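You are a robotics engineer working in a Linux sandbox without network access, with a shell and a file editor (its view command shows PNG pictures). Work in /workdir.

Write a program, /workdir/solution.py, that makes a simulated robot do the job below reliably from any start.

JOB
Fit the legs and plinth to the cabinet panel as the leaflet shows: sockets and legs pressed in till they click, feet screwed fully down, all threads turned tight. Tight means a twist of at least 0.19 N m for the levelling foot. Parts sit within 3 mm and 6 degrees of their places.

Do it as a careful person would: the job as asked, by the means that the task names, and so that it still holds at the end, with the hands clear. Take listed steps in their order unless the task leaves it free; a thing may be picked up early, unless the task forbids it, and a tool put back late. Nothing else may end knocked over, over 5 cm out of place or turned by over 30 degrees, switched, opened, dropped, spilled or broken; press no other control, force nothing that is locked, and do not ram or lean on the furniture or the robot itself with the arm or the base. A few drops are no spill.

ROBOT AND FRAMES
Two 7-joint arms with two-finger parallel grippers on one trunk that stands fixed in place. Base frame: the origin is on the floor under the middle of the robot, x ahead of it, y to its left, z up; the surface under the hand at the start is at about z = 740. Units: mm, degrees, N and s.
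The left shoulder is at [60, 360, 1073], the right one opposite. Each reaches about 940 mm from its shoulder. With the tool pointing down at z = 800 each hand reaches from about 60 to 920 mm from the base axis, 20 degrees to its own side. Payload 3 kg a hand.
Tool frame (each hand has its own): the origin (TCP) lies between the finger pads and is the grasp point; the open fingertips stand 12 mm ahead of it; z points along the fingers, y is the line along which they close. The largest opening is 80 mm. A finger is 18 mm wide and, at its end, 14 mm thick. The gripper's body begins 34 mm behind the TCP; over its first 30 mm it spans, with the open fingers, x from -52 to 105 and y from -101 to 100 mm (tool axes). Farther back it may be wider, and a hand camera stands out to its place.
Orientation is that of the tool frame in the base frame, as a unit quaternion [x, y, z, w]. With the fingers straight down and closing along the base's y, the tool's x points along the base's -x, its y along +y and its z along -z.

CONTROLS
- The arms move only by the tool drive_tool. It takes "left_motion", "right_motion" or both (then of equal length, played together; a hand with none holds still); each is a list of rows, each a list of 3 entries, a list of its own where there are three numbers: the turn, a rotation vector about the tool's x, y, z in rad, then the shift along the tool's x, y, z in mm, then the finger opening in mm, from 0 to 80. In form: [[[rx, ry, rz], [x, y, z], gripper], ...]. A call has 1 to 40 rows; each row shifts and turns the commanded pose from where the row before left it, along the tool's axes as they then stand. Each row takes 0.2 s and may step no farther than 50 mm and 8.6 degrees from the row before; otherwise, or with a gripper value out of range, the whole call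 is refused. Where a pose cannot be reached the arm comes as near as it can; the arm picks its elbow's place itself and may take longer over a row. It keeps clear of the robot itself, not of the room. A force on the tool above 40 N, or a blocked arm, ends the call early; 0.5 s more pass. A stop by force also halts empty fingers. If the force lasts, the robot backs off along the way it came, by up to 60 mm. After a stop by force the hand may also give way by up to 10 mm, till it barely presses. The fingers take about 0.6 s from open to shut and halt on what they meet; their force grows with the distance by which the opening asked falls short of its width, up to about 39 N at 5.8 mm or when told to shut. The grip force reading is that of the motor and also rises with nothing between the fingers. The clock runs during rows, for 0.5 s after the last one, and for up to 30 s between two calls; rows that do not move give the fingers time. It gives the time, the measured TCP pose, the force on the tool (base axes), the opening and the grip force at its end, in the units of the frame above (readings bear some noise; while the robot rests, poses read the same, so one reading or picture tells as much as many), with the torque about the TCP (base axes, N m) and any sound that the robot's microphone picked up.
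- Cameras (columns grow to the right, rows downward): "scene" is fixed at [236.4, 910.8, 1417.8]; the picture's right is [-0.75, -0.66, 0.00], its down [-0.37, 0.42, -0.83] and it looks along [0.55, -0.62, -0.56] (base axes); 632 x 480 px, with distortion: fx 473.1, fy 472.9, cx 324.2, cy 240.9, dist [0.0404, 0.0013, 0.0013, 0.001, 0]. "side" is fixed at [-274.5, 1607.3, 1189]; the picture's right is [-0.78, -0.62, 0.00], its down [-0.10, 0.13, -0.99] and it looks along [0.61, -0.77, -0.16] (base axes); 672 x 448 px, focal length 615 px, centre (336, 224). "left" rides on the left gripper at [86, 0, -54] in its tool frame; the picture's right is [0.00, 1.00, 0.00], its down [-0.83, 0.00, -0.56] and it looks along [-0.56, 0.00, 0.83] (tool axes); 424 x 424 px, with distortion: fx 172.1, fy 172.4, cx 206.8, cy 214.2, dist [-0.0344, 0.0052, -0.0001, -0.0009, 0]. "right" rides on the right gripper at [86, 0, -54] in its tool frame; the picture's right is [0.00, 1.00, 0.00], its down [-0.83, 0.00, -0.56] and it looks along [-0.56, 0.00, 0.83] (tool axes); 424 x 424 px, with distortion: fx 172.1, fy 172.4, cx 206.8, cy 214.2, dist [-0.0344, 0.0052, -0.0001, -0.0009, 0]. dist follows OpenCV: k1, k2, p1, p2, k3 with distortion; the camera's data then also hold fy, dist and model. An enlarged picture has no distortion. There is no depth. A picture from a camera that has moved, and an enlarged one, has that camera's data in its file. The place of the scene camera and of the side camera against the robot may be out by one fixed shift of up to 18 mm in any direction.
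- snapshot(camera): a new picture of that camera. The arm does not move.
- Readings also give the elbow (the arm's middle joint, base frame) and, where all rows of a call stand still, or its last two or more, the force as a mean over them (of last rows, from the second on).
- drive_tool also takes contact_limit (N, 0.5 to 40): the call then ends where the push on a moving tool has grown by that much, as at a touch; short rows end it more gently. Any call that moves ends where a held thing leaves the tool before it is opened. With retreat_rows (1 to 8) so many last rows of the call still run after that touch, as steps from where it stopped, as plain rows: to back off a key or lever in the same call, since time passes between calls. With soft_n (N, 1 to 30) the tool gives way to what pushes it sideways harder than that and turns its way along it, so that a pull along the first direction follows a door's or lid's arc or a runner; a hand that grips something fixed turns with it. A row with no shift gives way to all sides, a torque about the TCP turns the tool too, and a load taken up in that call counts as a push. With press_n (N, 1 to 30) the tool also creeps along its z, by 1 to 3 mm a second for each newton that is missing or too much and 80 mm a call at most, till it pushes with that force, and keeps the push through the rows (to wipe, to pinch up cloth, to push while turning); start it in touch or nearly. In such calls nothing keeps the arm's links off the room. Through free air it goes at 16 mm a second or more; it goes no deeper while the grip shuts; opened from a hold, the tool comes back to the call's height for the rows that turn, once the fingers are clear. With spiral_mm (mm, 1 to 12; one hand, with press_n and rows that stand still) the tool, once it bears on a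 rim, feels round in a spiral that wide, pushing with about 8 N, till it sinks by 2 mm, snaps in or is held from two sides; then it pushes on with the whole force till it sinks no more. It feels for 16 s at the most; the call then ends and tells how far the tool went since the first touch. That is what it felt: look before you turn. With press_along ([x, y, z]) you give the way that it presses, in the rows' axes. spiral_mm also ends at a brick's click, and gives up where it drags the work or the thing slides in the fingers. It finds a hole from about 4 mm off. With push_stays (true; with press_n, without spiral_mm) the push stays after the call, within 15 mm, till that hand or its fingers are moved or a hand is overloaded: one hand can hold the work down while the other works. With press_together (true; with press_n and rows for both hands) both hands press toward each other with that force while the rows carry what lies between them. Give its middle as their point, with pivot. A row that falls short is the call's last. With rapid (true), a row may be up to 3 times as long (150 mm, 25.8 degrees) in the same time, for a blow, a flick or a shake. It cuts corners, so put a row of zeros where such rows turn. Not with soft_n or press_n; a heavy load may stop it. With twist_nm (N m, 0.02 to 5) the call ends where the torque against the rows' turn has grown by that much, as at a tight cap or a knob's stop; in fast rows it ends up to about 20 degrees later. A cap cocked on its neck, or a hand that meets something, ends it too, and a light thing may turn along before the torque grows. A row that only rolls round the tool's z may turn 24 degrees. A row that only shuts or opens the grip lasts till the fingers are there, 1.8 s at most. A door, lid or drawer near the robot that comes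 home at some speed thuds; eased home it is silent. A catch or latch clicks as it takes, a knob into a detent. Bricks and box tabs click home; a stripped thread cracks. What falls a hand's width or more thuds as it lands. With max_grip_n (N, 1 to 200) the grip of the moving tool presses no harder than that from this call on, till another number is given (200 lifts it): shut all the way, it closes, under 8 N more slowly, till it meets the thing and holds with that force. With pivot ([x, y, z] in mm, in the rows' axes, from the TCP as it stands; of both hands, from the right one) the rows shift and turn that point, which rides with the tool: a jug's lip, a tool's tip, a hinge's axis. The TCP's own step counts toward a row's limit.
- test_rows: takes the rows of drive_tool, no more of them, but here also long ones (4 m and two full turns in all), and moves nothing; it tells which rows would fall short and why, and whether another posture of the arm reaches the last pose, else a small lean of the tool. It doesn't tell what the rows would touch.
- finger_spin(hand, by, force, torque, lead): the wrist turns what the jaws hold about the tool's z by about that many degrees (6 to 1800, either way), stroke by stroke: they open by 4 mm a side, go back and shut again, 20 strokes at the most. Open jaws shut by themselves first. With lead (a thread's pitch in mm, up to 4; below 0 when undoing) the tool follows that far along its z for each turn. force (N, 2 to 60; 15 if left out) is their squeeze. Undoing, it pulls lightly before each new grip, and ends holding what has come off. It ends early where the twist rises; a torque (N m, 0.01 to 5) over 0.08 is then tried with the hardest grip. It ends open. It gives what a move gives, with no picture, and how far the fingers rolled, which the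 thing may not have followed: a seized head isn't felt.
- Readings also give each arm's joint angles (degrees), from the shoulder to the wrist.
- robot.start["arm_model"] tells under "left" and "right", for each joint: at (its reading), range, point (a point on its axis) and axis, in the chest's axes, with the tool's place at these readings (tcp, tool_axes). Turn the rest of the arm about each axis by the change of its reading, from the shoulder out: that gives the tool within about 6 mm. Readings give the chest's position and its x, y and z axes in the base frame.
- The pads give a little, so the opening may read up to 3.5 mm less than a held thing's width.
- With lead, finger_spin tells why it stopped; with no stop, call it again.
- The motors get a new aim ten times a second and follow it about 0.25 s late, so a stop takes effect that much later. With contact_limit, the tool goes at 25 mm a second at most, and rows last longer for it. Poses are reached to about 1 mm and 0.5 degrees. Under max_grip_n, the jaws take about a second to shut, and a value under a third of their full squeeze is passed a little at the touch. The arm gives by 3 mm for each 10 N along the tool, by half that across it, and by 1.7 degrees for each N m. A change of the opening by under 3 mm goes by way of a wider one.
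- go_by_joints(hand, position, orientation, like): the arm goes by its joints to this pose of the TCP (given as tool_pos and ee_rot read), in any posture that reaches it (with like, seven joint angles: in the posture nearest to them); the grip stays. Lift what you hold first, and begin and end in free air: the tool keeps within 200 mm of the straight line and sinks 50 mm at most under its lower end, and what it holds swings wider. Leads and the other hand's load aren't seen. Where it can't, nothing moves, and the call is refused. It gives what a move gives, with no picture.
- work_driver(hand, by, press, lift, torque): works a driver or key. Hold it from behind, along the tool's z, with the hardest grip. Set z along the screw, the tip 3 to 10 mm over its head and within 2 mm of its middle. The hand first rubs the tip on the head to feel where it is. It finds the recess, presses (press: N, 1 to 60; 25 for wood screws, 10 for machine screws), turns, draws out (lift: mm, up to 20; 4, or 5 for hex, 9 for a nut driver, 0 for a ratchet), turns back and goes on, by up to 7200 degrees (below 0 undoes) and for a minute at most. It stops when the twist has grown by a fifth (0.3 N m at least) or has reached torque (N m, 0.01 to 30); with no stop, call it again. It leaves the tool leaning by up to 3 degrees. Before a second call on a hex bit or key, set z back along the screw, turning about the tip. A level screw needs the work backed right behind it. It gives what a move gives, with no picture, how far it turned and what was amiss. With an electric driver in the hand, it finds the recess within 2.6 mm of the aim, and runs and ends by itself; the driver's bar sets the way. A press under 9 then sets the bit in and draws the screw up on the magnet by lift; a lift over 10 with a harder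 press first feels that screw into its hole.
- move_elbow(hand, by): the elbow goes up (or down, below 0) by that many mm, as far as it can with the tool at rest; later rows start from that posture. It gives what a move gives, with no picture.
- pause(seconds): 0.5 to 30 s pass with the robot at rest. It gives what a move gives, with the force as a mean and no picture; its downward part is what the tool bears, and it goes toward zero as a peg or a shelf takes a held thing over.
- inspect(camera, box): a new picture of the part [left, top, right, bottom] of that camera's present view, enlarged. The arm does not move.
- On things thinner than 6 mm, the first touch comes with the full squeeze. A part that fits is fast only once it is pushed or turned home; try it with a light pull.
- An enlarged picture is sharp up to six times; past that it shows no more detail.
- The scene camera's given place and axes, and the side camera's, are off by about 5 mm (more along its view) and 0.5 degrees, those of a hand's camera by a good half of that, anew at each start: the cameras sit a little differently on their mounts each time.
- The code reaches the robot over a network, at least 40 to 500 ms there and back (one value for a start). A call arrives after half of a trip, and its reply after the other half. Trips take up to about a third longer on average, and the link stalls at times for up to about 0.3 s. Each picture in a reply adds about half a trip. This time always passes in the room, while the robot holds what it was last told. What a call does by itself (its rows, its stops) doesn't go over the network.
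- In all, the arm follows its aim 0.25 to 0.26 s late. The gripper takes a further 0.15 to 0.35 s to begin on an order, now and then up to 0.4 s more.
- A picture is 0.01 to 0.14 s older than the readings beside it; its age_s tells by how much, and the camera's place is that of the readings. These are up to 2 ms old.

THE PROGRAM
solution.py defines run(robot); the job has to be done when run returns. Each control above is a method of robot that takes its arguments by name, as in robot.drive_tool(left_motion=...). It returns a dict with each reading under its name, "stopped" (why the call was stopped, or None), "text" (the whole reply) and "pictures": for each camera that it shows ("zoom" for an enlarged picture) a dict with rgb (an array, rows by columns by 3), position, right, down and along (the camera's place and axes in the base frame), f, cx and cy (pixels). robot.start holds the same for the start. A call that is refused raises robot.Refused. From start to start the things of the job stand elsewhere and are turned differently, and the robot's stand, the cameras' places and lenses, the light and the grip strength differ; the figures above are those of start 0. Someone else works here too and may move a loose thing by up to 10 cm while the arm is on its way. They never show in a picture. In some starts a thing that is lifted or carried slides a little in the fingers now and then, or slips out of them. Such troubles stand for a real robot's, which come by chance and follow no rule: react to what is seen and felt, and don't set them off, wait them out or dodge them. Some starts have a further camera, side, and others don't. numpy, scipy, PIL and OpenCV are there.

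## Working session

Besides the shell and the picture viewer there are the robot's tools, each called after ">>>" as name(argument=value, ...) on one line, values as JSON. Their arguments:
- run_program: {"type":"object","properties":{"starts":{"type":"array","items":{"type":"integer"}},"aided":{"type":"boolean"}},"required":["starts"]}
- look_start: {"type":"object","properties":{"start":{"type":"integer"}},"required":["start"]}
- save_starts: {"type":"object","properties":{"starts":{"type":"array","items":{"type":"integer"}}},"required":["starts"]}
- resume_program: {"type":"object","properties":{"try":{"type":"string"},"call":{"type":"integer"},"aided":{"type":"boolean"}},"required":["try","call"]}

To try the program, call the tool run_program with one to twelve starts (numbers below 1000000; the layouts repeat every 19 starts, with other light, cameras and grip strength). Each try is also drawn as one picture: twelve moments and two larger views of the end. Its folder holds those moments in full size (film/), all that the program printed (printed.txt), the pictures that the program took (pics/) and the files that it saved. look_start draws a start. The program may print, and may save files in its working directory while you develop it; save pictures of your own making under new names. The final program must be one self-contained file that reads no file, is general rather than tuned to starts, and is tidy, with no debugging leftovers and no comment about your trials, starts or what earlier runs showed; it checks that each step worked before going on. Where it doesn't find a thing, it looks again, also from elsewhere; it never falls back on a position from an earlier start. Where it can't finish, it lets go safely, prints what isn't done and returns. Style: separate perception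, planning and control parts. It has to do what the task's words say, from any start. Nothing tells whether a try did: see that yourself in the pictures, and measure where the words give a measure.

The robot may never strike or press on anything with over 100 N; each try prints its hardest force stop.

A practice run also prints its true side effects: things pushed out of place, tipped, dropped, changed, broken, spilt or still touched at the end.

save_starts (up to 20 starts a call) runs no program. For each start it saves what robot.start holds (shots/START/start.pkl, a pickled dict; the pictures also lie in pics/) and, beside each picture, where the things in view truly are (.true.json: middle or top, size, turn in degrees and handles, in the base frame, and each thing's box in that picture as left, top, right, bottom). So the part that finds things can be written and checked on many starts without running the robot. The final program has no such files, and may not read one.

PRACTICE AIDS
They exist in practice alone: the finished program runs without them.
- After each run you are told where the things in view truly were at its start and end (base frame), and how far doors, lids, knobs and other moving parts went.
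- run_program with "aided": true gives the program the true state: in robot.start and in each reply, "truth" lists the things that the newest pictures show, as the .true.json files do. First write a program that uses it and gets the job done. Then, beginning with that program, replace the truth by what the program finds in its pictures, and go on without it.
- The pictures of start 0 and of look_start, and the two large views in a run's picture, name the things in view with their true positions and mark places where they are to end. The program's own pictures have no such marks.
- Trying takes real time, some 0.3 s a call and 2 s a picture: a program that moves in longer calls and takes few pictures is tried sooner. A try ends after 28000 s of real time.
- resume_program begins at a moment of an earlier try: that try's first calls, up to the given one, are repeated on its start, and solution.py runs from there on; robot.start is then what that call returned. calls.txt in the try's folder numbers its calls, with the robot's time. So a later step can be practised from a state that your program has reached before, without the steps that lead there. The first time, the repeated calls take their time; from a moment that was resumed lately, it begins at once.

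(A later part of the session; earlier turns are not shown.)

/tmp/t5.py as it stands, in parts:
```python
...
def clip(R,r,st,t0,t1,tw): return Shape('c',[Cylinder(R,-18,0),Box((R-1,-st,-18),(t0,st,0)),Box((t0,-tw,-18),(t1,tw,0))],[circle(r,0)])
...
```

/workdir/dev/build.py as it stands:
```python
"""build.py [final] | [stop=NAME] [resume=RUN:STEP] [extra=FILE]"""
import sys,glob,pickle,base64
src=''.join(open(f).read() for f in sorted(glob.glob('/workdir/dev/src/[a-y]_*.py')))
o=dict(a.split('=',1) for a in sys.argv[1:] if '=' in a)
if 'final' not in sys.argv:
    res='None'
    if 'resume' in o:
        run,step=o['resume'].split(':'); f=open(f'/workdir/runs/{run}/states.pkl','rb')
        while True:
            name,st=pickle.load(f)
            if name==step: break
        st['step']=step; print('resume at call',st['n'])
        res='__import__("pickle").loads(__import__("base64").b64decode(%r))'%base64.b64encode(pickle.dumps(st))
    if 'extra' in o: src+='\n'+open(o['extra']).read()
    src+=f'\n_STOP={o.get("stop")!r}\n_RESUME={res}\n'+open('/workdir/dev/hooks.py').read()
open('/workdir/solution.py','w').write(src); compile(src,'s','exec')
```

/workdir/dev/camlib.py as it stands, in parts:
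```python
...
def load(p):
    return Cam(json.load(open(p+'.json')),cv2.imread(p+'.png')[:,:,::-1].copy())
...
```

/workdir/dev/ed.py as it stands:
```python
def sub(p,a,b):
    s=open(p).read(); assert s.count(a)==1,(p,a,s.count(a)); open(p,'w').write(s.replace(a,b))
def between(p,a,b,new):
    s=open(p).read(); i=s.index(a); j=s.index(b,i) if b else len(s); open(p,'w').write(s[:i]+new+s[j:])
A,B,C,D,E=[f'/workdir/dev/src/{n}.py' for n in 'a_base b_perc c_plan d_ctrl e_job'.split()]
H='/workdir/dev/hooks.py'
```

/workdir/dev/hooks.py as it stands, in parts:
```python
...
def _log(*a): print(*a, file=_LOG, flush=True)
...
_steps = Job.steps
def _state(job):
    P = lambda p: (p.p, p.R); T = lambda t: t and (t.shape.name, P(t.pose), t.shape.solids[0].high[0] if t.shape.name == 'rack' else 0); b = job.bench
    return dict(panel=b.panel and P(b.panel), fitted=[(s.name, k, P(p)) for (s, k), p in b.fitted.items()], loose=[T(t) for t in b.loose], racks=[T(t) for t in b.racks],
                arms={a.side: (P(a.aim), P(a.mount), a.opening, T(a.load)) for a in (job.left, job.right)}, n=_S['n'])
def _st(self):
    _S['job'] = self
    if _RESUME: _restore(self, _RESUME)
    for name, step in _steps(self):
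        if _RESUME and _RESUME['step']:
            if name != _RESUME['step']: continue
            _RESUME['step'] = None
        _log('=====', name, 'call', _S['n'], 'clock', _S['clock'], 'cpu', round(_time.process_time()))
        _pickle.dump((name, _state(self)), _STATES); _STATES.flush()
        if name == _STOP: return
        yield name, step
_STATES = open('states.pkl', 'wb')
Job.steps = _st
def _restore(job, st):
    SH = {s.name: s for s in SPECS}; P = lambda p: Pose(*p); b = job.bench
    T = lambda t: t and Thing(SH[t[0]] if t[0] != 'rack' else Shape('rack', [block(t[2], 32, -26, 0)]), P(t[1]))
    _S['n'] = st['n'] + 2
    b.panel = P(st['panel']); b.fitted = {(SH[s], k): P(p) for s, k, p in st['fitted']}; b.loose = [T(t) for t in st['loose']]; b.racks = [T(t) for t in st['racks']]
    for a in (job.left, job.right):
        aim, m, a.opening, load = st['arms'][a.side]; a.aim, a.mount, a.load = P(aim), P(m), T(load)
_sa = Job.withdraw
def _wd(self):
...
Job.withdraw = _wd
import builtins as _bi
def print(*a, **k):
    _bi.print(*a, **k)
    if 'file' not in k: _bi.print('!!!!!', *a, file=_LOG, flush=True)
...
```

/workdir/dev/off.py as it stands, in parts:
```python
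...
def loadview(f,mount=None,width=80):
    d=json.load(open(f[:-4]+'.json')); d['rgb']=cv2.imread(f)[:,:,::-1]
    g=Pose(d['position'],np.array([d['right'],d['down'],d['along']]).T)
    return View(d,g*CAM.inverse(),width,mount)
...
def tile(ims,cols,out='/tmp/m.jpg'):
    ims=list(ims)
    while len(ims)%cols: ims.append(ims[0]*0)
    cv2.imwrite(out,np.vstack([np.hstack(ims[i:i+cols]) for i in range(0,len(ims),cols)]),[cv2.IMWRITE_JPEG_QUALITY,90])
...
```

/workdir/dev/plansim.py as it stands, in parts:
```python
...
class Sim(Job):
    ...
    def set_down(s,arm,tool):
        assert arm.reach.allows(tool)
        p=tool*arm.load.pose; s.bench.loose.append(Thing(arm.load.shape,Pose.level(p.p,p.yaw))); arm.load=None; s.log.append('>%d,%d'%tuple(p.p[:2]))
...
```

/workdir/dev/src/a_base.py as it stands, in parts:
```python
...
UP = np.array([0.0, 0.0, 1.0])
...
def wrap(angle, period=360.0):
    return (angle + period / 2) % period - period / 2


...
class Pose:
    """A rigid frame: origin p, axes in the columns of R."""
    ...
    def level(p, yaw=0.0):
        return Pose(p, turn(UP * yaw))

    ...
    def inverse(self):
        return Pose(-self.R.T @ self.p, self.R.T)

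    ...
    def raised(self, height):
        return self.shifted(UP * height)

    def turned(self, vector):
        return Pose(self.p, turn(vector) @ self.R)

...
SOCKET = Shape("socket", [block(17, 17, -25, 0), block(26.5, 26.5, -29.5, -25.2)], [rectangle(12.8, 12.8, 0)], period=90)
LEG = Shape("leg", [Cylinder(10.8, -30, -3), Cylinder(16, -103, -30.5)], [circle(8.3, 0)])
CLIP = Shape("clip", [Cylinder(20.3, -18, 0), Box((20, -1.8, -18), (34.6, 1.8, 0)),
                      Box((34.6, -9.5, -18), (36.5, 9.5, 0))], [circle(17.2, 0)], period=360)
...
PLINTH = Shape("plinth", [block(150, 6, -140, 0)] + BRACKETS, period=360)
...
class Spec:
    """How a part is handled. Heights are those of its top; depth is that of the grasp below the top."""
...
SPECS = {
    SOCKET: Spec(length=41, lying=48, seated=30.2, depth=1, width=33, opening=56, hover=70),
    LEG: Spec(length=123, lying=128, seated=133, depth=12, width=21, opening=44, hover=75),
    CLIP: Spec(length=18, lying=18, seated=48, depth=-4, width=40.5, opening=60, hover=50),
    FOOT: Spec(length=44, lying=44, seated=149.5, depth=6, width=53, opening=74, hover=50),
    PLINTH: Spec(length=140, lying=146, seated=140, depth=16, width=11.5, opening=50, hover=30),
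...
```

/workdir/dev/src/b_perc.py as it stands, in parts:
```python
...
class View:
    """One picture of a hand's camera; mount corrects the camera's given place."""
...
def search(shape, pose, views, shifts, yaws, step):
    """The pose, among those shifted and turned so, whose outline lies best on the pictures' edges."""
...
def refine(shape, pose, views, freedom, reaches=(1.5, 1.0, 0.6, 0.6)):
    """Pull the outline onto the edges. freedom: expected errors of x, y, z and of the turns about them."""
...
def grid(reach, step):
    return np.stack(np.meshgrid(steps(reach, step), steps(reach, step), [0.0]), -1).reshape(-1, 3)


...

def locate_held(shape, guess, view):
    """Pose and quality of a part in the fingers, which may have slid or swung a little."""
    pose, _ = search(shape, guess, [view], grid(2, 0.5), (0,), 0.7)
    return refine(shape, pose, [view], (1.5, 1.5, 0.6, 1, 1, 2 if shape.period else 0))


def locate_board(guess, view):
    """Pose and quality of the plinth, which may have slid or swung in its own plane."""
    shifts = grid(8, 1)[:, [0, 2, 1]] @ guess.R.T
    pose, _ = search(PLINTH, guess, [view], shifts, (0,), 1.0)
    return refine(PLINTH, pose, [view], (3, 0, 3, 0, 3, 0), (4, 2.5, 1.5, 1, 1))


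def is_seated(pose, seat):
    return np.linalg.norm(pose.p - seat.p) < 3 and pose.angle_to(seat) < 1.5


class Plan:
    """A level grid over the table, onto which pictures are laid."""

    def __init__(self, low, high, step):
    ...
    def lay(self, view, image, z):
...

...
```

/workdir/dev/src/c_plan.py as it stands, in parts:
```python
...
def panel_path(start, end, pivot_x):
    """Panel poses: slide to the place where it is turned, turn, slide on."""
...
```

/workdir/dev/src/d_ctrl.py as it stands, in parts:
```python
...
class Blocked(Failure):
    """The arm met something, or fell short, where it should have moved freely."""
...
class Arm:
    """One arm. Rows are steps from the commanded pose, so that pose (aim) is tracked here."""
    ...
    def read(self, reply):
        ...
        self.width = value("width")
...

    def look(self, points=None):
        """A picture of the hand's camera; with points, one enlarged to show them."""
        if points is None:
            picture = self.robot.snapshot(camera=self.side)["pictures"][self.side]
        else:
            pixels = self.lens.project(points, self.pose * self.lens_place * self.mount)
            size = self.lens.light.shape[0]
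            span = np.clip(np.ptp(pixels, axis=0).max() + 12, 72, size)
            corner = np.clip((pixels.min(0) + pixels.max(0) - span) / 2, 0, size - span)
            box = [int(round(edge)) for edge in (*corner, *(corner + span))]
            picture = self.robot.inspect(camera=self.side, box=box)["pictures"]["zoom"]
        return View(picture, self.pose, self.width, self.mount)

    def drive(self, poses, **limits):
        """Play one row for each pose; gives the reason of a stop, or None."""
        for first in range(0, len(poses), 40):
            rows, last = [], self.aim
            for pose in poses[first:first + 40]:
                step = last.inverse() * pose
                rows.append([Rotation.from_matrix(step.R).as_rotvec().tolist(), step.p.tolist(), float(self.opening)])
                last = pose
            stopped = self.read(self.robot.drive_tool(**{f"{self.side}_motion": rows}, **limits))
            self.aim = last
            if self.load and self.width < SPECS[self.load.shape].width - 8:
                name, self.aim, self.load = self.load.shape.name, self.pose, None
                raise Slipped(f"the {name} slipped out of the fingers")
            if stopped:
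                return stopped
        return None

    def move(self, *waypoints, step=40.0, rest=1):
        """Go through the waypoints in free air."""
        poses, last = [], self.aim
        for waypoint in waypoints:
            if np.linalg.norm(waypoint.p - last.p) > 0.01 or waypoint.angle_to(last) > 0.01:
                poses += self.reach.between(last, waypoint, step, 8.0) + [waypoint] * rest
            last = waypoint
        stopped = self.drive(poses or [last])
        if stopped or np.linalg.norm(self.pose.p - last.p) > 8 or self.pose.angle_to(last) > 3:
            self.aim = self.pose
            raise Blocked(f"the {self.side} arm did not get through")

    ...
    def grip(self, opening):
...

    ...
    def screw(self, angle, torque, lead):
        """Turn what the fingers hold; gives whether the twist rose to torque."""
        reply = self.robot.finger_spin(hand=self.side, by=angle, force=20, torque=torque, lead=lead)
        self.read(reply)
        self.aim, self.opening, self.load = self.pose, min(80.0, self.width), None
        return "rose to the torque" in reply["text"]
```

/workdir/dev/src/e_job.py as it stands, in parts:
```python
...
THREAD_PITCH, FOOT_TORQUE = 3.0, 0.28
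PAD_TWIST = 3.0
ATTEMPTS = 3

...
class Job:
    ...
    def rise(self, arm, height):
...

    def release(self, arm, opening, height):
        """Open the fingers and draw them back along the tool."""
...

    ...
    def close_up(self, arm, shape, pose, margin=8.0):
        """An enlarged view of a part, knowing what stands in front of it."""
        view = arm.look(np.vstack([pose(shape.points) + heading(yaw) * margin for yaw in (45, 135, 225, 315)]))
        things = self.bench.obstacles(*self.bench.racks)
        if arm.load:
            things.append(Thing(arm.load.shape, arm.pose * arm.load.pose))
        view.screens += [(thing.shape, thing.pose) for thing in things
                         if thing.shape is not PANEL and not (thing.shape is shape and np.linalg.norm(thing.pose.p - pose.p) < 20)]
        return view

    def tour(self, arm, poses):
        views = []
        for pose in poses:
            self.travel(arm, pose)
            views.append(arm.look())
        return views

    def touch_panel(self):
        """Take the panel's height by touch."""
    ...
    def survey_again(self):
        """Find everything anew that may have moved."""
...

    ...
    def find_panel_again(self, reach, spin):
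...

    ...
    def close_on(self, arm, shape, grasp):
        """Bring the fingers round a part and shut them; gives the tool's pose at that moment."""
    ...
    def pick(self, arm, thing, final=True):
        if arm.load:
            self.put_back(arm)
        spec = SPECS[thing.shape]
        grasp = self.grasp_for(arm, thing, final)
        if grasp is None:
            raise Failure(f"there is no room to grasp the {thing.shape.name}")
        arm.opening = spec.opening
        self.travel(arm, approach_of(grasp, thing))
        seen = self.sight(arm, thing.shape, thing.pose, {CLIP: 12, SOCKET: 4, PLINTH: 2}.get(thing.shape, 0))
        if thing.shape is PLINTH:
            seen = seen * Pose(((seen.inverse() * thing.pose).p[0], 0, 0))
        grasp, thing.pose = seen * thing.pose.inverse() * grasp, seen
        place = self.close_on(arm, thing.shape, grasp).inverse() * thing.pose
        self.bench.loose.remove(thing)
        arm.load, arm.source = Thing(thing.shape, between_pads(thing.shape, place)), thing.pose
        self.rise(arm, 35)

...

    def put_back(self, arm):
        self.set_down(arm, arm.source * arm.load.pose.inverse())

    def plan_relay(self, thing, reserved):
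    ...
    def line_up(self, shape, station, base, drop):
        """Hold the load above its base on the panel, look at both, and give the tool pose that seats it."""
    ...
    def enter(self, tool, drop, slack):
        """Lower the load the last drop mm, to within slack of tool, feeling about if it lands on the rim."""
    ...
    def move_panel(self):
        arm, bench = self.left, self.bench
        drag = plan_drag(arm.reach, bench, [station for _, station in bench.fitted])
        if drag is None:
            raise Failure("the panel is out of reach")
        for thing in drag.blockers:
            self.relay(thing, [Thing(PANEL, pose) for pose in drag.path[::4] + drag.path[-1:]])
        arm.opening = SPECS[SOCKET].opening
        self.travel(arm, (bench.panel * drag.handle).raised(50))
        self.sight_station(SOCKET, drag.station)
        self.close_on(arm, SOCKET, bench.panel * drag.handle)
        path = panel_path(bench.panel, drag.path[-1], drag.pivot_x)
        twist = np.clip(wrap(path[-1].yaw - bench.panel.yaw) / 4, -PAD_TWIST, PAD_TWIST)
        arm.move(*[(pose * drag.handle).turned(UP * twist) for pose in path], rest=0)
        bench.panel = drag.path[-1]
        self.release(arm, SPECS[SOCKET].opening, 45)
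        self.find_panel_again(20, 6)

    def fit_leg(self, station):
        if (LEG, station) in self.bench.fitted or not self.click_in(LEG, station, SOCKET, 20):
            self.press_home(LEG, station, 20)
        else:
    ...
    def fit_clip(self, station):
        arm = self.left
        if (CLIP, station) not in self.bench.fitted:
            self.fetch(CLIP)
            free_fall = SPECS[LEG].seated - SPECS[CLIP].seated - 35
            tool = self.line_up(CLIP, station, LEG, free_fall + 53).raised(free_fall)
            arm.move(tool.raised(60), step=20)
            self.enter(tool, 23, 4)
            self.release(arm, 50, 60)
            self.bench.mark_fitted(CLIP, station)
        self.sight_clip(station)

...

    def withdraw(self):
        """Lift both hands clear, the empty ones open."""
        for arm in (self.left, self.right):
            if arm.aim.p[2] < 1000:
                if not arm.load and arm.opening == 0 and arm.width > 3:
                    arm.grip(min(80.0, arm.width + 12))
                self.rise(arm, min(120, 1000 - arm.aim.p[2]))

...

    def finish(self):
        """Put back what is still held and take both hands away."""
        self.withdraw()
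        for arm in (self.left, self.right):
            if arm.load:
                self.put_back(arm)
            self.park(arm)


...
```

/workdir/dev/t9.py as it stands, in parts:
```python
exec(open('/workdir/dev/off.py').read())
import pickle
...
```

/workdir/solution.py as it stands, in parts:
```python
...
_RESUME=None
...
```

```bash
cd /workdir; ls runs/017_start1; grep -l "left the tool" runs/*/log.txt; grep -h -B6 -A2 "left the tool" runs/014_start0/log.txt runs/013_start0/log.txt 2>/dev/null | cut -c1-220 | head -40; cat runs/017_start1/printed.txt | head -30
```

```text
calls.txt
film
film.png
fits.pkl
log.txt
pics
printed.txt
solution.py
states.pkl
runs/013_start0/log.txt
runs/017_start1/log.txt
 260   locate plinth [ 731.92 -210.    885.55] d[-0.45  0.13  0.  ] yaw0.0 dang0.1 tilt0.0 q0.79 est-true [-0.09  0.   -0.45] yaw 0.0 truetilt 0
 261 r n3 [ 732.4 -210.   913.5] y0 l0.0 e[-0.27  1.1   0.65] [ 0.11 -0.11 -0.03] F[-0.3  1.2 -0.2] w49.8  
 262 r n3 [ 732.4 -210.   902.5] y0 l0.0 e[-0.17  1.2   1.05] [ 0.11 -0.11 -0.03] F[-0.2  0.2  0.2] w49.8  
 263 r n7 [ 732.4 -210.   869.5] y0 l0.0 e[0.03 1.   0.15] [ 0.11 -0.11 -0.03] F[-0.1  0.2 -0.2] w49.8 {'contact_limit': 6} 
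 264 r n2 [ 732.4 -210.   869.5] y0 l0.0 e[0.03 0.6  0.45] [ 0.11 -0.11 -0.03] F[0.1 0.  0.5] w11.9  
 265 r n4 [ 732.4 -210.   904.5] y0 l0.0 e[-0.77  0.6   1.55] [ 0.11 -0.11 -0.03] F[ 0.6  0.7 -3.9] w11.9  
 266 r n10 [ 732.4 -360.1  903.7] y0 l0.1 e[-1.8   0.43 -1.3 ] [ 0.11  0.   -0.03] F[-0.3  0.3  0. ] w0.0  stopped in row 10 (right hand): the held thing left the tool; the commanded pose is now the measured one
Traceback (most recent call last):
  File "solution.py", line 1484, in run
foot 4: the foot slipped out of the fingers
foot 4: the foot is not where it was expected
foot 4: the foot is not where it was expected
y", line 1210, in sight
    raise Missing(f"the {shape.name} is not where it was expected")
<run_path>.Missing: the foot is not where it was expected
```

```bash
cd /workdir; sed -n 95,103p runs/017_start12/calls.txt | cut -c1-400; ls runs/017_start12/film; ls runs/017_start12/pics | tail -12; cat runs/017_start12/printed.txt | head
```

```text
95 225.9 s drive_tool
96 227.2 s drive_tool
97 228.5 s drive_tool
98 229.9 s drive_tool
99 237.1 s drive_tool
100 237.2 s snapshot
101 238.7 s drive_tool
102 241.1 s drive_tool
103 247.3 s drive_tool
00_0s.png
01_15s.png
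02_34s.png
03_51s.png
04_66s.png
05_110s.png
06_137s.png
07_156s.png
08_176s.png
09_203s.png
10_237s.png
11_250s.png
098_zoom.json
098_zoom.png
115_zoom.json
115_zoom.png
122_scene.json
122_scene.png
126_left.json
126_left.png
127_scene.json
127_scene.png
129_left.json
129_left.png
moving the panel: the left arm did not get through
moving the panel: the panel is not where it was left
moving the panel: the panel is not where it was left
on.py", line 1204, in find_panel_again
    raise Failure("the panel is not where it was left")
<run_path>.Failure: the panel is not where it was left
```

```bash
cd /workdir; python -c "
import cv2,numpy as np
a=cv2.imread('runs/017_start12/film/10_237s.png');b=cv2.imread('runs/017_start12/pics/126_left.png')
print(a.shape,b.shape)
b=cv2.resize(b,(a.shape[0],a.shape[0]))
cv2.imwrite('/tmp/m.jpg',np.hstack([a,b]))"; python - <<'E'
import json,glob
for f in sorted(glob.glob('/workdir/shots/12/pics/*scene*.true.json')):
    for t in json.load(open(f))['things']: print({k:v for k,v in t.items() if k!='box'})
E
```

```text
(400, 640, 3) (424, 424, 3)
{'name': 'cabinet bottom panel', 'centre': [795.0, 231.0, 749.0], 'size': [300.0, 240.0, 18.0], 'yaw': -90.0, 'tilt': 0, 'foot_top_z': [740.0, 758.0]}
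{'name': 'plinth clip', 'centre': [604.0, 92.0, 749.0], 'size': [58.0, 42.0, 18.0], 'yaw': -90.0, 'tilt': 0, 'foot_top_z': [740.0, 758.0]}
{'name': 'plinth clip', 'centre': [606.0, -17.0, 749.0], 'size': [58.0, 42.0, 18.0], 'yaw': -93.0, 'tilt': 0, 'foot_top_z': [740.0, 758.0]}
{'name': 'cabinet plinth', 'centre': [732.0, -207.0, 816.0], 'size': [18.0, 300.0, 140.0], 'yaw': -90.0, 'tilt': 0, 'foot_top_z': [746.0, 886.0]}
{'name': 'leg socket', 'centre': [611.0, 430.0, 767.0], 'size': [54.0, 54.0, 41.0], 'yaw': -90.0, 'tilt': 0, 'foot_top_z': [747.0, 788.0]}
{'name': 'leg tube', 'centre': [613.0, 530.0, 806.0], 'size': [32.0, 32.0, 123.0], 'yaw': -90.0, 'tilt': 0, 'foot_top_z': [745.0, 868.0]}
{'name': 'levelling foot', 'centre': [705.0, -19.0, 762.0], 'size': [54.0, 54.0, 44.0], 'yaw': -91.0, 'tilt': 0, 'foot_top_z': [740.0, 784.0]}
{'name': 'leg socket', 'centre': [695.0, 430.0, 767.0], 'size': [54.0, 54.0, 41.0], 'yaw': -90.0, 'tilt': 0, 'foot_top_z': [747.0, 788.0]}
{'name': 'leg tube', 'centre': [689.0, 530.0, 806.0], 'size': [32.0, 32.0, 123.0], 'yaw': -90.0, 'tilt': 0, 'foot_top_z': [745.0, 868.0]}
{'name': 'levelling foot', 'centre': [713.0, -123.0, 762.0], 'size': [54.0, 54.0, 44.0], 'yaw': -111.0, 'tilt': 0, 'foot_top_z': [740.0, 784.0]}
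{'name': 'leg socket', 'centre': [779.0, 430.0, 767.0], 'size': [54.0, 54.0, 41.0], 'yaw': -90.0, 'tilt': 0, 'foot_top_z': [747.0, 788.0]}
{'name': 'leg tube', 'centre': [765.0, 530.0, 806.0], 'size': [32.0, 32.0, 123.0], 'yaw': -90.0, 'tilt': 0, 'foot_top_z': [745.0, 868.0]}
{'name': 'levelling foot', 'centre': [842.0, 23.0, 762.0], 'size': [54.0, 54.0, 44.0], 'yaw': -93.0, 'tilt': 0, 'foot_top_z': [740.0, 784.0]}
{'name': 'leg socket', 'centre': [863.0, 430.0, 767.0], 'size': [54.0, 54.0, 41.0], 'yaw': -90.0, 'tilt': 0, 'foot_top_z': [747.0, 788.0]}
{'name': 'leg tube', 'centre': [841.0, 530.0, 806.0], 'size': [32.0, 32.0, 123.0], 'yaw': -90.0, 'tilt': 0, 'foot_top_z': [745.0, 868.0]}
{'name': 'levelling foot', 'centre': [873.0, -63.0, 762.0], 'size': [54.0, 54.0, 44.0], 'yaw': -86.0, 'tilt': 0, 'foot_top_z': [740.0, 784.0]}
```

View /tmp/m.jpg

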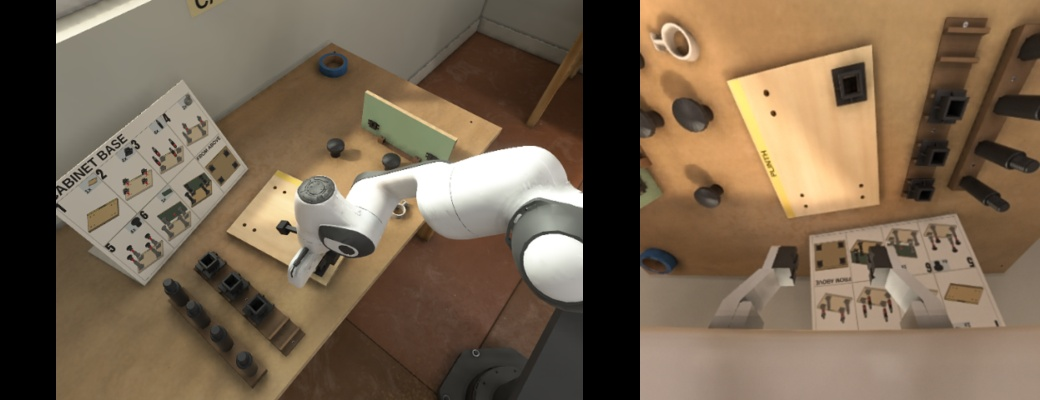

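```bash
cd /workdir; cat > /tmp/a.py <<'E'
exec(open('/workdir/dev/off.py').read())
def top(view, z=740, lo=(450,-600), hi=(1250,900), step=2.0):
    pl=Plan(lo,hi,step); im,seen=pl.lay(view,view.rgb,z); im=im*seen[...,None]
    return im
v=loadview('runs/017_start12/pics/126_left.png')
im=top(v)[::-1,::-1,::-1].astype(np.uint8).copy()
for x in range(500,1250,100):
    r=int((1250-x)/2); cv2.line(im,(0,r),(im.shape[1],r),(0,255,0),1); cv2.putText(im,str(x),(0,r-2),0,.4,(255,255,255))
for y in range(-500,900,100):
    c=int((900-y)/2); cv2.line(im,(c,0),(c,im.shape[0]),(0,255,0),1); cv2.putText(im,str(y),(c+2,10),0,.4,(255,255,255))
ims=[im]
for s in (0,5,8):
    f=f'shots/{s}/pics/000_scene.png'
    f=glob.glob(f'shots/{s}/pics/*scene.png')[0]
    v=loadview(f); v.screens=[]
    im=top(v)[::-1,::-1,::-1].astype(np.uint8).copy()
    for x in range(500,1250,100):
        r=int((1250-x)/2); cv2.line(im,(0,r),(im.shape[1],r),(0,255,0),1); cv2.putText(im,str(x),(0,r-2),0,.4,(255,255,255))
    for y in range(-500,900,100):
        c=int((900-y)/2); cv2.line(im,(c,0),(c,im.shape[0]),(0,255,0),1); cv2.putText(im,str(y),(c+2,10),0,.4,(255,255,255))
    ims.append(im)
tile(ims,2)
E
python /tmp/a.py
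```

```text
(no output)
```

View /tmp/m.jpg

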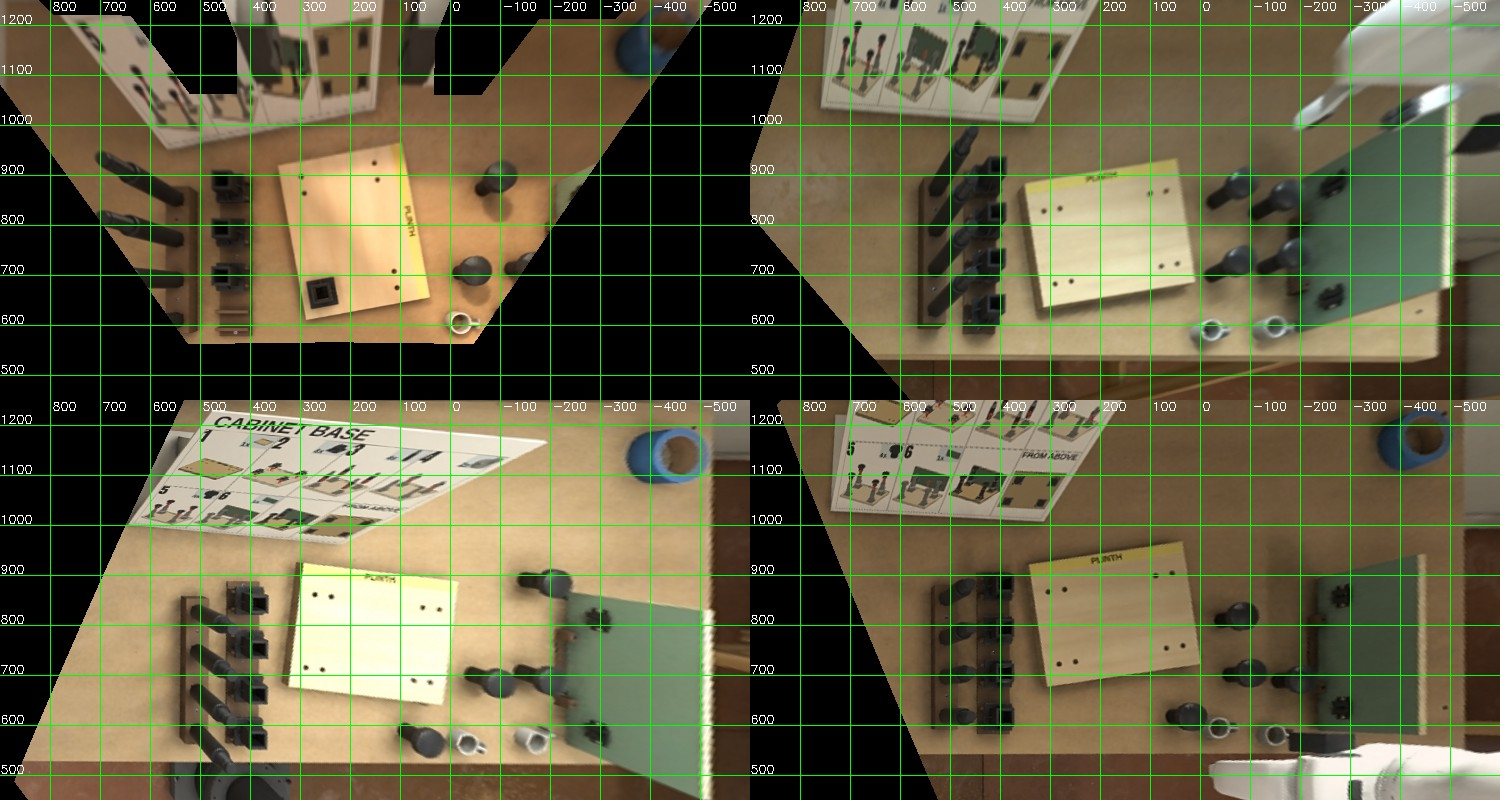

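```bash
cd /workdir; cat > /tmp/extra.py <<'E'
_mv = Arm.move
def _chunked(self, *w, step=40.0, rest=1):
    if rest == 0:
        for i in range(0, len(w), 2):
            try: _mv(self, *w[i:i+2], step=step, rest=0)
            finally:
                r = _S['reply']; _log('      ', r['left_joint angles'], r['left_moment'], r['left_elbow'], r['stopped'])
    else: _mv(self, *w, step=step, rest=rest)
Arm.move = _chunked
ATTEMPTS = 1
E
python dev/build.py resume=017_start12:"moving the panel" stop="socket 1" extra=/tmp/extra.py
```

```text
resume at call 63
```

>>> resume_program(try="runs/017_start12", call=63, aided=true)

```text
start 12: the program ran to its end; ended at 271 s after 69 calls; force stops 0; side effects: none; picture: runs/018_start12/film.png
truly, at the start (base frame, mm): cabinet bottom panel middle [795.0, 231.0, 749.0], turned -90.0 degrees; plinth clip middle [604.0, 92.0, 749.0], turned -90.0 degrees; plinth clip middle [606.0, -17.0, 749.0], turned -93.0 degrees; cabinet plinth middle [732.0, -207.0, 816.0], turned -90.0 degrees; leg socket middle [611.0, 430.0, 767.0], turned -90.0 degrees; leg tube middle [613.0, 530.0, 806.0], turned -90.0 degrees; levelling foot middle [705.0, -19.0, 762.0], turned -91.0 degrees; leg socket middle [695.0, 430.0, 767.0], turned -90.0 degrees; leg tube middle [689.0, 530.0, 806.0], turned -90.0 degrees; levelling foot middle [713.0, -123.0, 762.0], turned -111.0 degrees; leg socket middle [779.0, 430.0, 767.0], turned -90.0 degrees; leg tube middle [765.0, 530.0, 806.0], turned -90.0 degrees; levelling foot middle [842.0, 23.0, 762.0], turned -93.0 degrees; leg socket middle [863.0, 430.0, 767.0], turned -90.0 degrees; leg tube middle [841.0, 530.0, 806.0], turned -90.0 degrees; levelling foot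 middle [873.0, -63.0, 762.0], turned -86.0 degrees
truly, at the end (base frame, mm): cabinet bottom panel middle [691.0, 193.0, 749.0], turned 179.0 degrees; plinth clip middle [636.0, 682.0, 749.0], turned -86.0 degrees; plinth clip middle [606.0, -17.0, 749.0], turned -93.0 degrees; cabinet plinth middle [732.0, -207.0, 816.0], turned -90.0 degrees; leg socket middle [587.0, 275.0, 768.0], turned -1.0 degrees; leg tube middle [613.0, 530.0, 806.0], turned -90.0 degrees; levelling foot middle [705.0, -19.0, 762.0], turned -91.0 degrees; leg socket middle [695.0, 430.0, 767.0], turned -90.0 degrees; leg tube middle [689.0, 530.0, 806.0], turned -90.0 degrees; levelling foot middle [713.0, -123.0, 762.0], turned -111.0 degrees; leg socket middle [779.0, 430.0, 767.0], turned -90.0 degrees; leg tube middle [765.0, 530.0, 806.0], turned -90.0 degrees; levelling foot middle [620.0, -105.0, 762.0], turned -153.0 degrees; leg socket middle [863.0, 430.0, 767.0], turned -90.0 degrees; leg tube middle [841.0, 530.0, 806.0], turned -90.0 degrees; levelling foot middle [873.0, -63.0, 762.0], turned -86.0 degrees
```

```bash
cd /workdir; tail -54 runs/018_start12/log.txt | cut -c1-150 | paste - - | cut -c1-230 | tr -s ' '
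```

```text
 104 l n2 [703.2 97.8 787.2] y-93 l0.0 e[1.4 2.4 0.9] a0.5 F[ 1.1 3.9 -0.3] w33.0 	 [-15.0, 61.6, 47.2, 87.3, -52.3, 55.0, -44.3] [-0.13, 0.16, 0.24] [365.8, 379.5, 1176.1] None
 105 l n2 [694.8 95.2 787.2] y-96 l0.0 e[ 1.2 -0. 1. ] a0.9 F[1.7 0.8 0.3] w33.0 	 [-16.0, 61.8, 48.8, 88.8, -54.1, 55.3, -45.1] [0.16, -0.05, 0.43] [370.5, 382.5, 1176.6] None
 106 l n2 [684.9 104.7 787.2] y-102 l0.0 e[-0.2 -1.1 0.9] a1.0 F[-1.3 -0.5 0.4] w33.0 	 [-18.3, 60.6, 49.6, 92.5, -55.0, 54.2, -49.8] [0.06, -0.06, 0.57] [364.3, 395.0, 1184.9] None
 107 l n2 [676. 115.2 787.2] y-108 l0.0 e[ 0.4 -1.2 0.9] a1.0 F[-1.2 0.1 1.2] w33.0 	 [-20.6, 59.6, 50.3, 95.6, -55.9, 53.4, -55.2] [0.15, -0.11, 0.62] [361.8, 406.0, 1187.7] None
 108 l n2 [668.3 126.6 787.2] y-114 l0.0 e[-0.6 -0.7 0.7] a0.9 F[1. 0.5 0.9] w33.0 	 [-23.1, 58.5, 51.0, 98.8, -57.0, 52.3, -60.8] [-0.09, 0.11, 0.56] [358.2, 414.3, 1193.4] None
 109 l n2 [661.7 138.7 787.2] y-120 l0.0 e[ 0.3 -0.8 0.8] a0.9 F[-2.1 -1.3 2.6] w33.0 	 [-25.4, 57.9, 51.7, 101.0, -57.7, 51.8, -66.6] [0.12, -0.16, 0.62] [355.3, 427.8, 1197.1] None
 110 l n2 [656.5 151.4 787.2] y-126 l0.0 e[ 0.7 -0.1 0.9] a0.9 F[-1.2 1.8 1.1] w33.0 	 [-27.7, 57.3, 52.3, 103.2, -58.5, 51.4, -72.6] [0.17, -0.05, 0.63] [351.5, 436.8, 1201.2] None
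 111 l n2 [652.6 164.6 787.2] y-132 l0.0 e[ 0.4 -0.2 0.9] a0.8 F[ 1.3 -0.6 2.2] w33.0 	 [-30.0, 56.8, 52.8, 105.2, -59.4, 50.7, -78.7] [-0.09, 0.11, 0.63] [346.4, 447.1, 1208.7] None
 112 l n2 [650.1 178.1 787.2] y-138 l0.0 e[-0.1 -1.3 0.9] a1.2 F[ 1. -0.3 0. ] w33.0 	 [-32.7, 57.2, 54.3, 106.6, -61.0, 51.2, -84.5] [0.22, -0.09, 0.52] [344.2, 459.2, 1202.7] None
 113 l n2 [649. 191.8 787.2] y-144 l0.0 e[-0.6 0. 1. ] a1.0 F[ 0.6 -0.8 -0.5] w33.0 	 [-34.9, 57.0, 54.8, 107.7, -61.5, 51.2, -91.4] [0.17, -0.13, 0.58] [337.8, 468.9, 1204.5] None
 114 l n2 [649.4 205.5 787.2] y-150 l0.0 e[ 0.4 -0. 0.6] a1.0 F[-2.1 0. 6.6] w33.0 	 [-36.7, 57.1, 55.1, 108.3, -62.1, 51.2, -98.2] [-0.1, 0.18, 0.7] [334.2, 478.5, 1205.0] None
 115 l n2 [651.2 219.2 787.2] y-156 l0.0 e[-0.1 -0.4 0.9] a1.0 F[-2.1 -0.4 4.7] w33.0 	 [-38.4, 57.2, 55.5, 108.7, -62.6, 51.4, -105.1] [-0.06, -0.17, 0.61] [329.3, 488.2, 1208.5] None
 116 l n2 [654.4 232.5 787.2] y-162 l0.0 e[-1. -0.3 1.1] a1.1 F[-0.7 -1.2 1.8] w33.0 	 [-40.1, 57.4, 55.9, 108.9, -63.0, 51.4, -112.1] [-0.03, -0.17, 0.54] [328.4, 495.0, 1203.3] None
 117 l n2 [658.9 245.5 787.2] y-168 l0.0 e[0.2 0.1 0.9] a0.9 F[-0.5 -0.8 3.1] w33.0 	 [-41.9, 58.9, 57.0, 108.0, -64.3, 52.8, -119.2] [-0.08, -0.08, 0.52] [322.5, 504.0, 1198.0] None
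 118 l n2 [664.8 257.9 787.2] y-174 l0.0 e[-0.4 0.5 0.9] a0.8 F[0.1 0.1 3.1] w33.3 	 [-43.0, 59.5, 57.3, 107.3, -64.6, 53.3, -126.6] [-0.03, -0.02, 0.51] [324.8, 510.7, 1195.1] None
 119 l n2 [672. 269.7 787.2] y180 l0.0 e[0.3 1.6 0.9] a1.0 F[ 2.9 -0.9 0.1] w33.3 	 [-43.8, 60.3, 57.4, 106.0, -64.7, 54.0, -134.1] [0.09, 0.1, 0.55] [321.6, 514.9, 1191.5] None
 120 l n2 [668.4 275.2 787.2] y177 l0.0 e[2.5 0.7 1.1] a0.9 F[4.4 0.3 0.2] w33.3 	 [-44.6, 60.1, 57.5, 106.7, -65.2, 53.5, -137.2] [-0.04, -0.04, 0.42] [319.6, 518.5, 1190.8] None
 121 l n2 [653.3 275.2 787.2] y177 l0.0 e[3.3 0.3 1.1] a1.1 F[ 4.8 -0.1 0.6] w33.3 	 [-46.1, 58.5, 57.7, 110.1, -65.9, 52.0, -135.7] [0.0, -0.18, 0.4] [312.4, 522.6, 1200.0] None
 122 l n2 [638.1 275.2 787.2] y177 l0.0 e[1.4 0.1 1.2] a0.9 F[ 4.3 -0.5 0.1] w33.3 	 [-47.7, 57.0, 58.0, 113.5, -66.2, 50.9, -134.5] [0.03, 0.07, 0.34] [305.4, 525.7, 1207.3] None
 123 l n2 [622.9 275.2 787.2] y177 l0.0 e[0.5 0.4 1.3] a0.9 F[4. 1.1 3.4] w33.3 	 [-49.8, 56.2, 58.9, 116.9, -67.6, 50.3, -132.8] [0.06, -0.24, 0.4] [299.2, 533.2, 1211.8] None
 124 l n2 [607.8 275.2 787.2] y177 l0.0 e[1. 1.3 1.2] a0.8 F[4.3 0.8 5.1] w33.3 	 [-51.2, 54.9, 59.2, 119.8, -68.1, 49.1, -131.8] [0.04, -0.22, 0.4] [291.9, 539.2, 1222.1] None
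 125 l n2 [592.6 275.2 787.2] y177 l0.0 e[1.1 0.4 1.3] a0.8 F[2.2 1.8 9.3] w33.3 	 [-52.4, 53.5, 59.4, 122.8, -68.7, 47.9, -130.4] [0.07, 0.0, 0.34] [285.9, 536.2, 1227.4] None
 126 l n1 [585. 275.2 787.2] y177 l0.0 e[ 1.3 -0.4 1.3] a0.9 F[3.8 1.8 2.1] w33.3 	 [-53.0, 52.8, 59.6, 124.1, -68.8, 47.5, -129.8] [0.02, -0.14, 0.42] [283.5, 539.7, 1231.8] None
 127 l n2 [585. 275.2 787.2] y177 l0.0 e[ 1.3 -0.4 1.3] a1.0 F[ 0.3 -0.2 0.5] w56.1 	 128 l n4 [585. 275.2 832.2] y177 l0.0 e[-0.2 0.5 -1.1] a0.3 F[0. 0.5 0.4] w56.1 
 129 l n32 [ 655.9 195.2 1034. ] y-0 l0.0 e[-1. -0.8 0.6] a0.2 F[ 0. -0.9 0.3] w56.1 	 130 locate panel [691.17 192.71 757.97] d[ 1.17 -2.53 0. ] yaw178.8 dang1.2 tilt0.0 q0.80 est-true [ 0.17 -0.29 -0.03] yaw -0.2 trueti
===== socket 1 call 130 clock 264.7 cpu 9	 TRUTH panel[691, 193, 749]y179t0 clip[636, 682, 749]y-86t0 clip[606, -17, 749]y-93t0 plinth[732, -207, 816]y-90t0 socket[587, 275, 768]y-1t1 tube[6
 132 l n14 [ 430. 560. 1080.] y-0 l0.0 e[-0.9 0.6 -0.3] a0.3 F[-0.4 0.1 -0.1] w56.1 	END call 132 clock 270.6 cpu 9
```

```bash
cd /workdir; cat > /tmp/e.py <<'E'
exec(open('/workdir/dev/ed.py').read())
sub(A,"CLIP: Spec(length=18, lying=18, seated=48, depth=-4,","CLIP: Spec(length=18, lying=18, seated=48, depth=0,")
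sub(A,"SOCKET: Spec(length=41, lying=48, seated=30.2, depth=1,","SOCKET: Spec(length=41, lying=48, seated=30.2, depth=4,")
between(B,"def locate_held(","def is_seated",'''def locate_held(shape, guess, view):
    """Pose and quality of a part in the fingers, which may have slid down or swung a little."""
    spin = 2 if shape.period else 0
    held, held_score = search(shape, guess, [view], grid(2, 0.5), (0,), 0.7)
    slides = np.vstack([grid(1, 0.5) - UP * drop for drop in np.arange(2, 16, 0.5)])
    slid, slid_score = search(shape, guess, [view], slides, (0,), 0.7)
    if slid_score > 1.1 * held_score:
        return refine(shape, slid, [view], (0.5, 0.5, 2, 1.5, 1.5, spin))
    return refine(shape, held, [view], (1.5, 1.5, 0.6, 1, 1, spin))


def locate_board(guess, view):
    """Pose and quality of the plinth, which may have slid or swung in its own plane."""
    shifts = grid(16, 1)[:, [0, 2, 1]] @ guess.R.T
    swings = [guess.turned(guess.R[:, 1] * angle) for angle in steps(8, 1)]
    pose, _ = max((search(PLINTH, swung, [view], shifts, (0,), 1.2) for swung in swings), key=lambda fit: fit[1])
    return refine(PLINTH, pose, [view], (3, 0, 3, 0, 3, 0), (4, 2.5, 1.5, 1, 1))


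''')
sub(D,'''        return View(picture, self.pose, self.width, self.mount)
''','''        return View(picture, self.pose, self.width, self.mount)

    def call(self, control, **arguments):
        try:
            return getattr(self.robot, control)(**arguments)
        except self.robot.Refused as refusal:
            raise Blocked(f"{control} was refused: {refusal}") from refusal
''')
sub(D,'self.robot.snapshot(camera=self.side)','self.call("snapshot", camera=self.side)')
sub(D,'self.robot.inspect(camera=self.side, box=box)','self.call("inspect", camera=self.side, box=box)')
sub(D,'self.robot.drive_tool(**{f"{self.side}_motion": rows}, **limits)','self.call("drive_tool", **{f"{self.side}_motion": rows}, **limits)')
sub(D,'self.robot.finger_spin(hand=self.side,','self.call("finger_spin", hand=self.side,')
sub(D,'''    def move(self, *waypoints, step=40.0, rest=1):
        """Go through the waypoints in free air."""''','''    def move(self, *waypoints, step=40.0, rest=1, **limits):
        """Go through the waypoints without meeting anything."""''')
sub(D,"stopped = self.drive(poses or [last])","stopped = self.drive(poses or [last], **limits)")
sub(E,'''            views.append(arm.look())
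        return views''','''            views.append(arm.look())
            if arm.load:
                views[-1].screens.append((arm.load.shape, arm.pose * arm.load.pose))
        return views''')
sub(E,'''        self.close_on(arm, SOCKET, bench.panel * drag.handle)
        path = panel_path(bench.panel, drag.path[-1], drag.pivot_x)
        twist = np.clip(wrap(path[-1].yaw - bench.panel.yaw) / 4, -PAD_TWIST, PAD_TWIST)
        arm.move(*[(pose * drag.handle).turned(UP * twist) for pose in path], rest=0)
        bench.panel = drag.path[-1]
        self.release(arm, SPECS[SOCKET].opening, 45)
        self.find_panel_again(20, 6)
''','''        self.close_on(arm, SOCKET, bench.panel * drag.handle)
        path = panel_path(bench.panel, drag.path[-1], drag.pivot_x)
        twist = np.clip(wrap(path[-1].yaw - bench.panel.yaw) / 4, -PAD_TWIST, PAD_TWIST)
        try:
            arm.move(*[(pose * drag.handle).turned(UP * twist).raised(1) for pose in path], rest=0, contact_limit=25)
        finally:
            pulled = arm.pose.turned(-UP * twist) * drag.handle.inverse()
            bench.panel = Pose.level((*pulled.p[:2], bench.panel.p[2]), pulled.yaw)
        self.release(arm, SPECS[SOCKET].opening, 45)
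        self.find_panel_again(20, 8)
''')
sub(E,"PAD_TWIST = 3.0\nATTEMPTS = 3","PAD_TWIST = 2.0\nATTEMPTS = 4")
sub(E,'''            free_fall = SPECS[LEG].seated - SPECS[CLIP].seated - 35''','''            free_fall = SPECS[LEG].seated - SPECS[CLIP].seated - 31''')
sub(E,'''            tool = self.line_up(CLIP, station, LEG, free_fall + 53).raised(free_fall)
            arm.move(tool.raised(60), step=20)
            self.enter(tool, 23, 4)''','''            tool = self.line_up(CLIP, station, LEG, free_fall + 49).raised(free_fall)
            arm.move(tool.raised(56), step=20)
            self.enter(tool, 19, 4)''')
between(E,"    def finish(self):",None,'''    def work(self):
        """Do the steps in their order; gives the names of those that are not done."""
        steps = list(self.steps())
        for done, (name, step) in enumerate(steps):
            if not self.attempt(name, step):
                return [name for name, _ in steps[done:]]
        return []

    def finish(self):
        """Put back what is still held and take both hands away."""
        for arm in (self.left, self.right):
            for action in (self.withdraw, self.put_back, self.withdraw, self.park):
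                try:
                    action(arm)
                except Failure as trouble:
                    print(f"clearing the {arm.side} hand: {trouble}")


def run(robot):
    job = Job(robot)
    not_done = job.work()
    job.finish()
    print("Not done: " + ", ".join(not_done) if not_done else "All parts are fitted.")
''')
between(E,"    def withdraw(self):","    def work(self):",'''    def withdraw(self, arm):
        """Lift a hand clear, opening it if it is not carrying anything."""
        if arm.aim.p[2] < 1000:
            if not arm.load and arm.opening == 0 and arm.width > 3:
                arm.grip(min(80.0, arm.width + 12))
            self.rise(arm, min(120, 1000 - arm.aim.p[2]))

    def attempt(self, name, step):
        """Do a step; after a trouble, draw back, look at everything again and repeat it."""
        for count in range(ATTEMPTS):
            try:
                if count:
                    self.withdraw(self.left)
                    self.withdraw(self.right)
                    if step != self.survey:
                        self.survey_again()
                step()
                return True
            except Failure as trouble:
                print(f"{name}: {trouble}")
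        return False

''')
sub(E,'''    def put_back(self, arm):
        self.set_down(arm, arm.source * arm.load.pose.inverse())''','''    def put_back(self, arm):
        if arm.load:
            self.set_down(arm, arm.source * arm.load.pose.inverse())''')
sub(E,'''        if arm.load:
            self.put_back(arm)
        spec = SPECS[thing.shape]''','''        self.put_back(arm)
        spec = SPECS[thing.shape]''')
between(H,"def _st(self):","_STATES =",'''def _st(self):
    _S['job'] = self
    if _RESUME: _restore(self, _RESUME)
    for name, step in _steps(self):
        if _RESUME and _RESUME['step']:
            if name != _RESUME['step']: continue
            _RESUME['step'] = None
        if name == _STOP: return
        yield name, step
_att = Job.attempt
def _at(self, name, step):
    _log('=====', name, 'call', _S['n'], 'clock', _S['clock'], 'cpu', round(_time.process_time()))
    _pickle.dump((name, _state(self)), _STATES); _STATES.flush()
    return _att(self, name, step)
Job.attempt = _at
''')
between(H,"_sa = Job.withdraw","import builtins",'''def _truth():
    r = _S['robot'].r.snapshot(camera='scene'); _S['n'] += 1
    _log('   TRUTH', *[f"{t['name'].split()[-1]}{[int(c) for c in t['centre']]}y{t['yaw']:.0f}t{t['tilt']:.0f}".replace(' ', '') for t in r.get('truth', [])])
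_sa = Job.survey_again
def _wd(self):
    _truth(); _sa(self)
Job.survey_again = _wd
''')
E
python /tmp/e.py; python dev/build.py; timeout 500 python dev/plansim.py 0 1 12 2>&1 | tail -5 | cut -c1-300
```

```text
0 Lc-51/0 Rp-0/0 >732,-360 Lc-93/0 Lf-32/0 Rf19/0 >635,-60 Lf-36/0 Rf22/17 >635,-45 Lf-35/0 Rf17/0 >635,-60 Lf-36/0 Rp-0/0 P-0/0 8
1 Lf-26/0 >635,690 Lc-70/0 Rp-0/0 >732,-360 Lc-101/0 Lf30/0 Lf-31/0 Rf24/11 >635,-45 Lf-35/0 Rf17/35 >635,-60 Lf-36/0 Rp-0/0 P-0/0 7
12 Lc-90/0 >635,690 Rf-169/29 >620,-105 Lc-93/0 Lc-90/0 Lf-70/0 Lf-30/0 Rf-70/17 >635,-60 Lf-36/0 Rf-10/29 >635,-60 Lf-36/0 Rp-0/0 P-0/0 11
```

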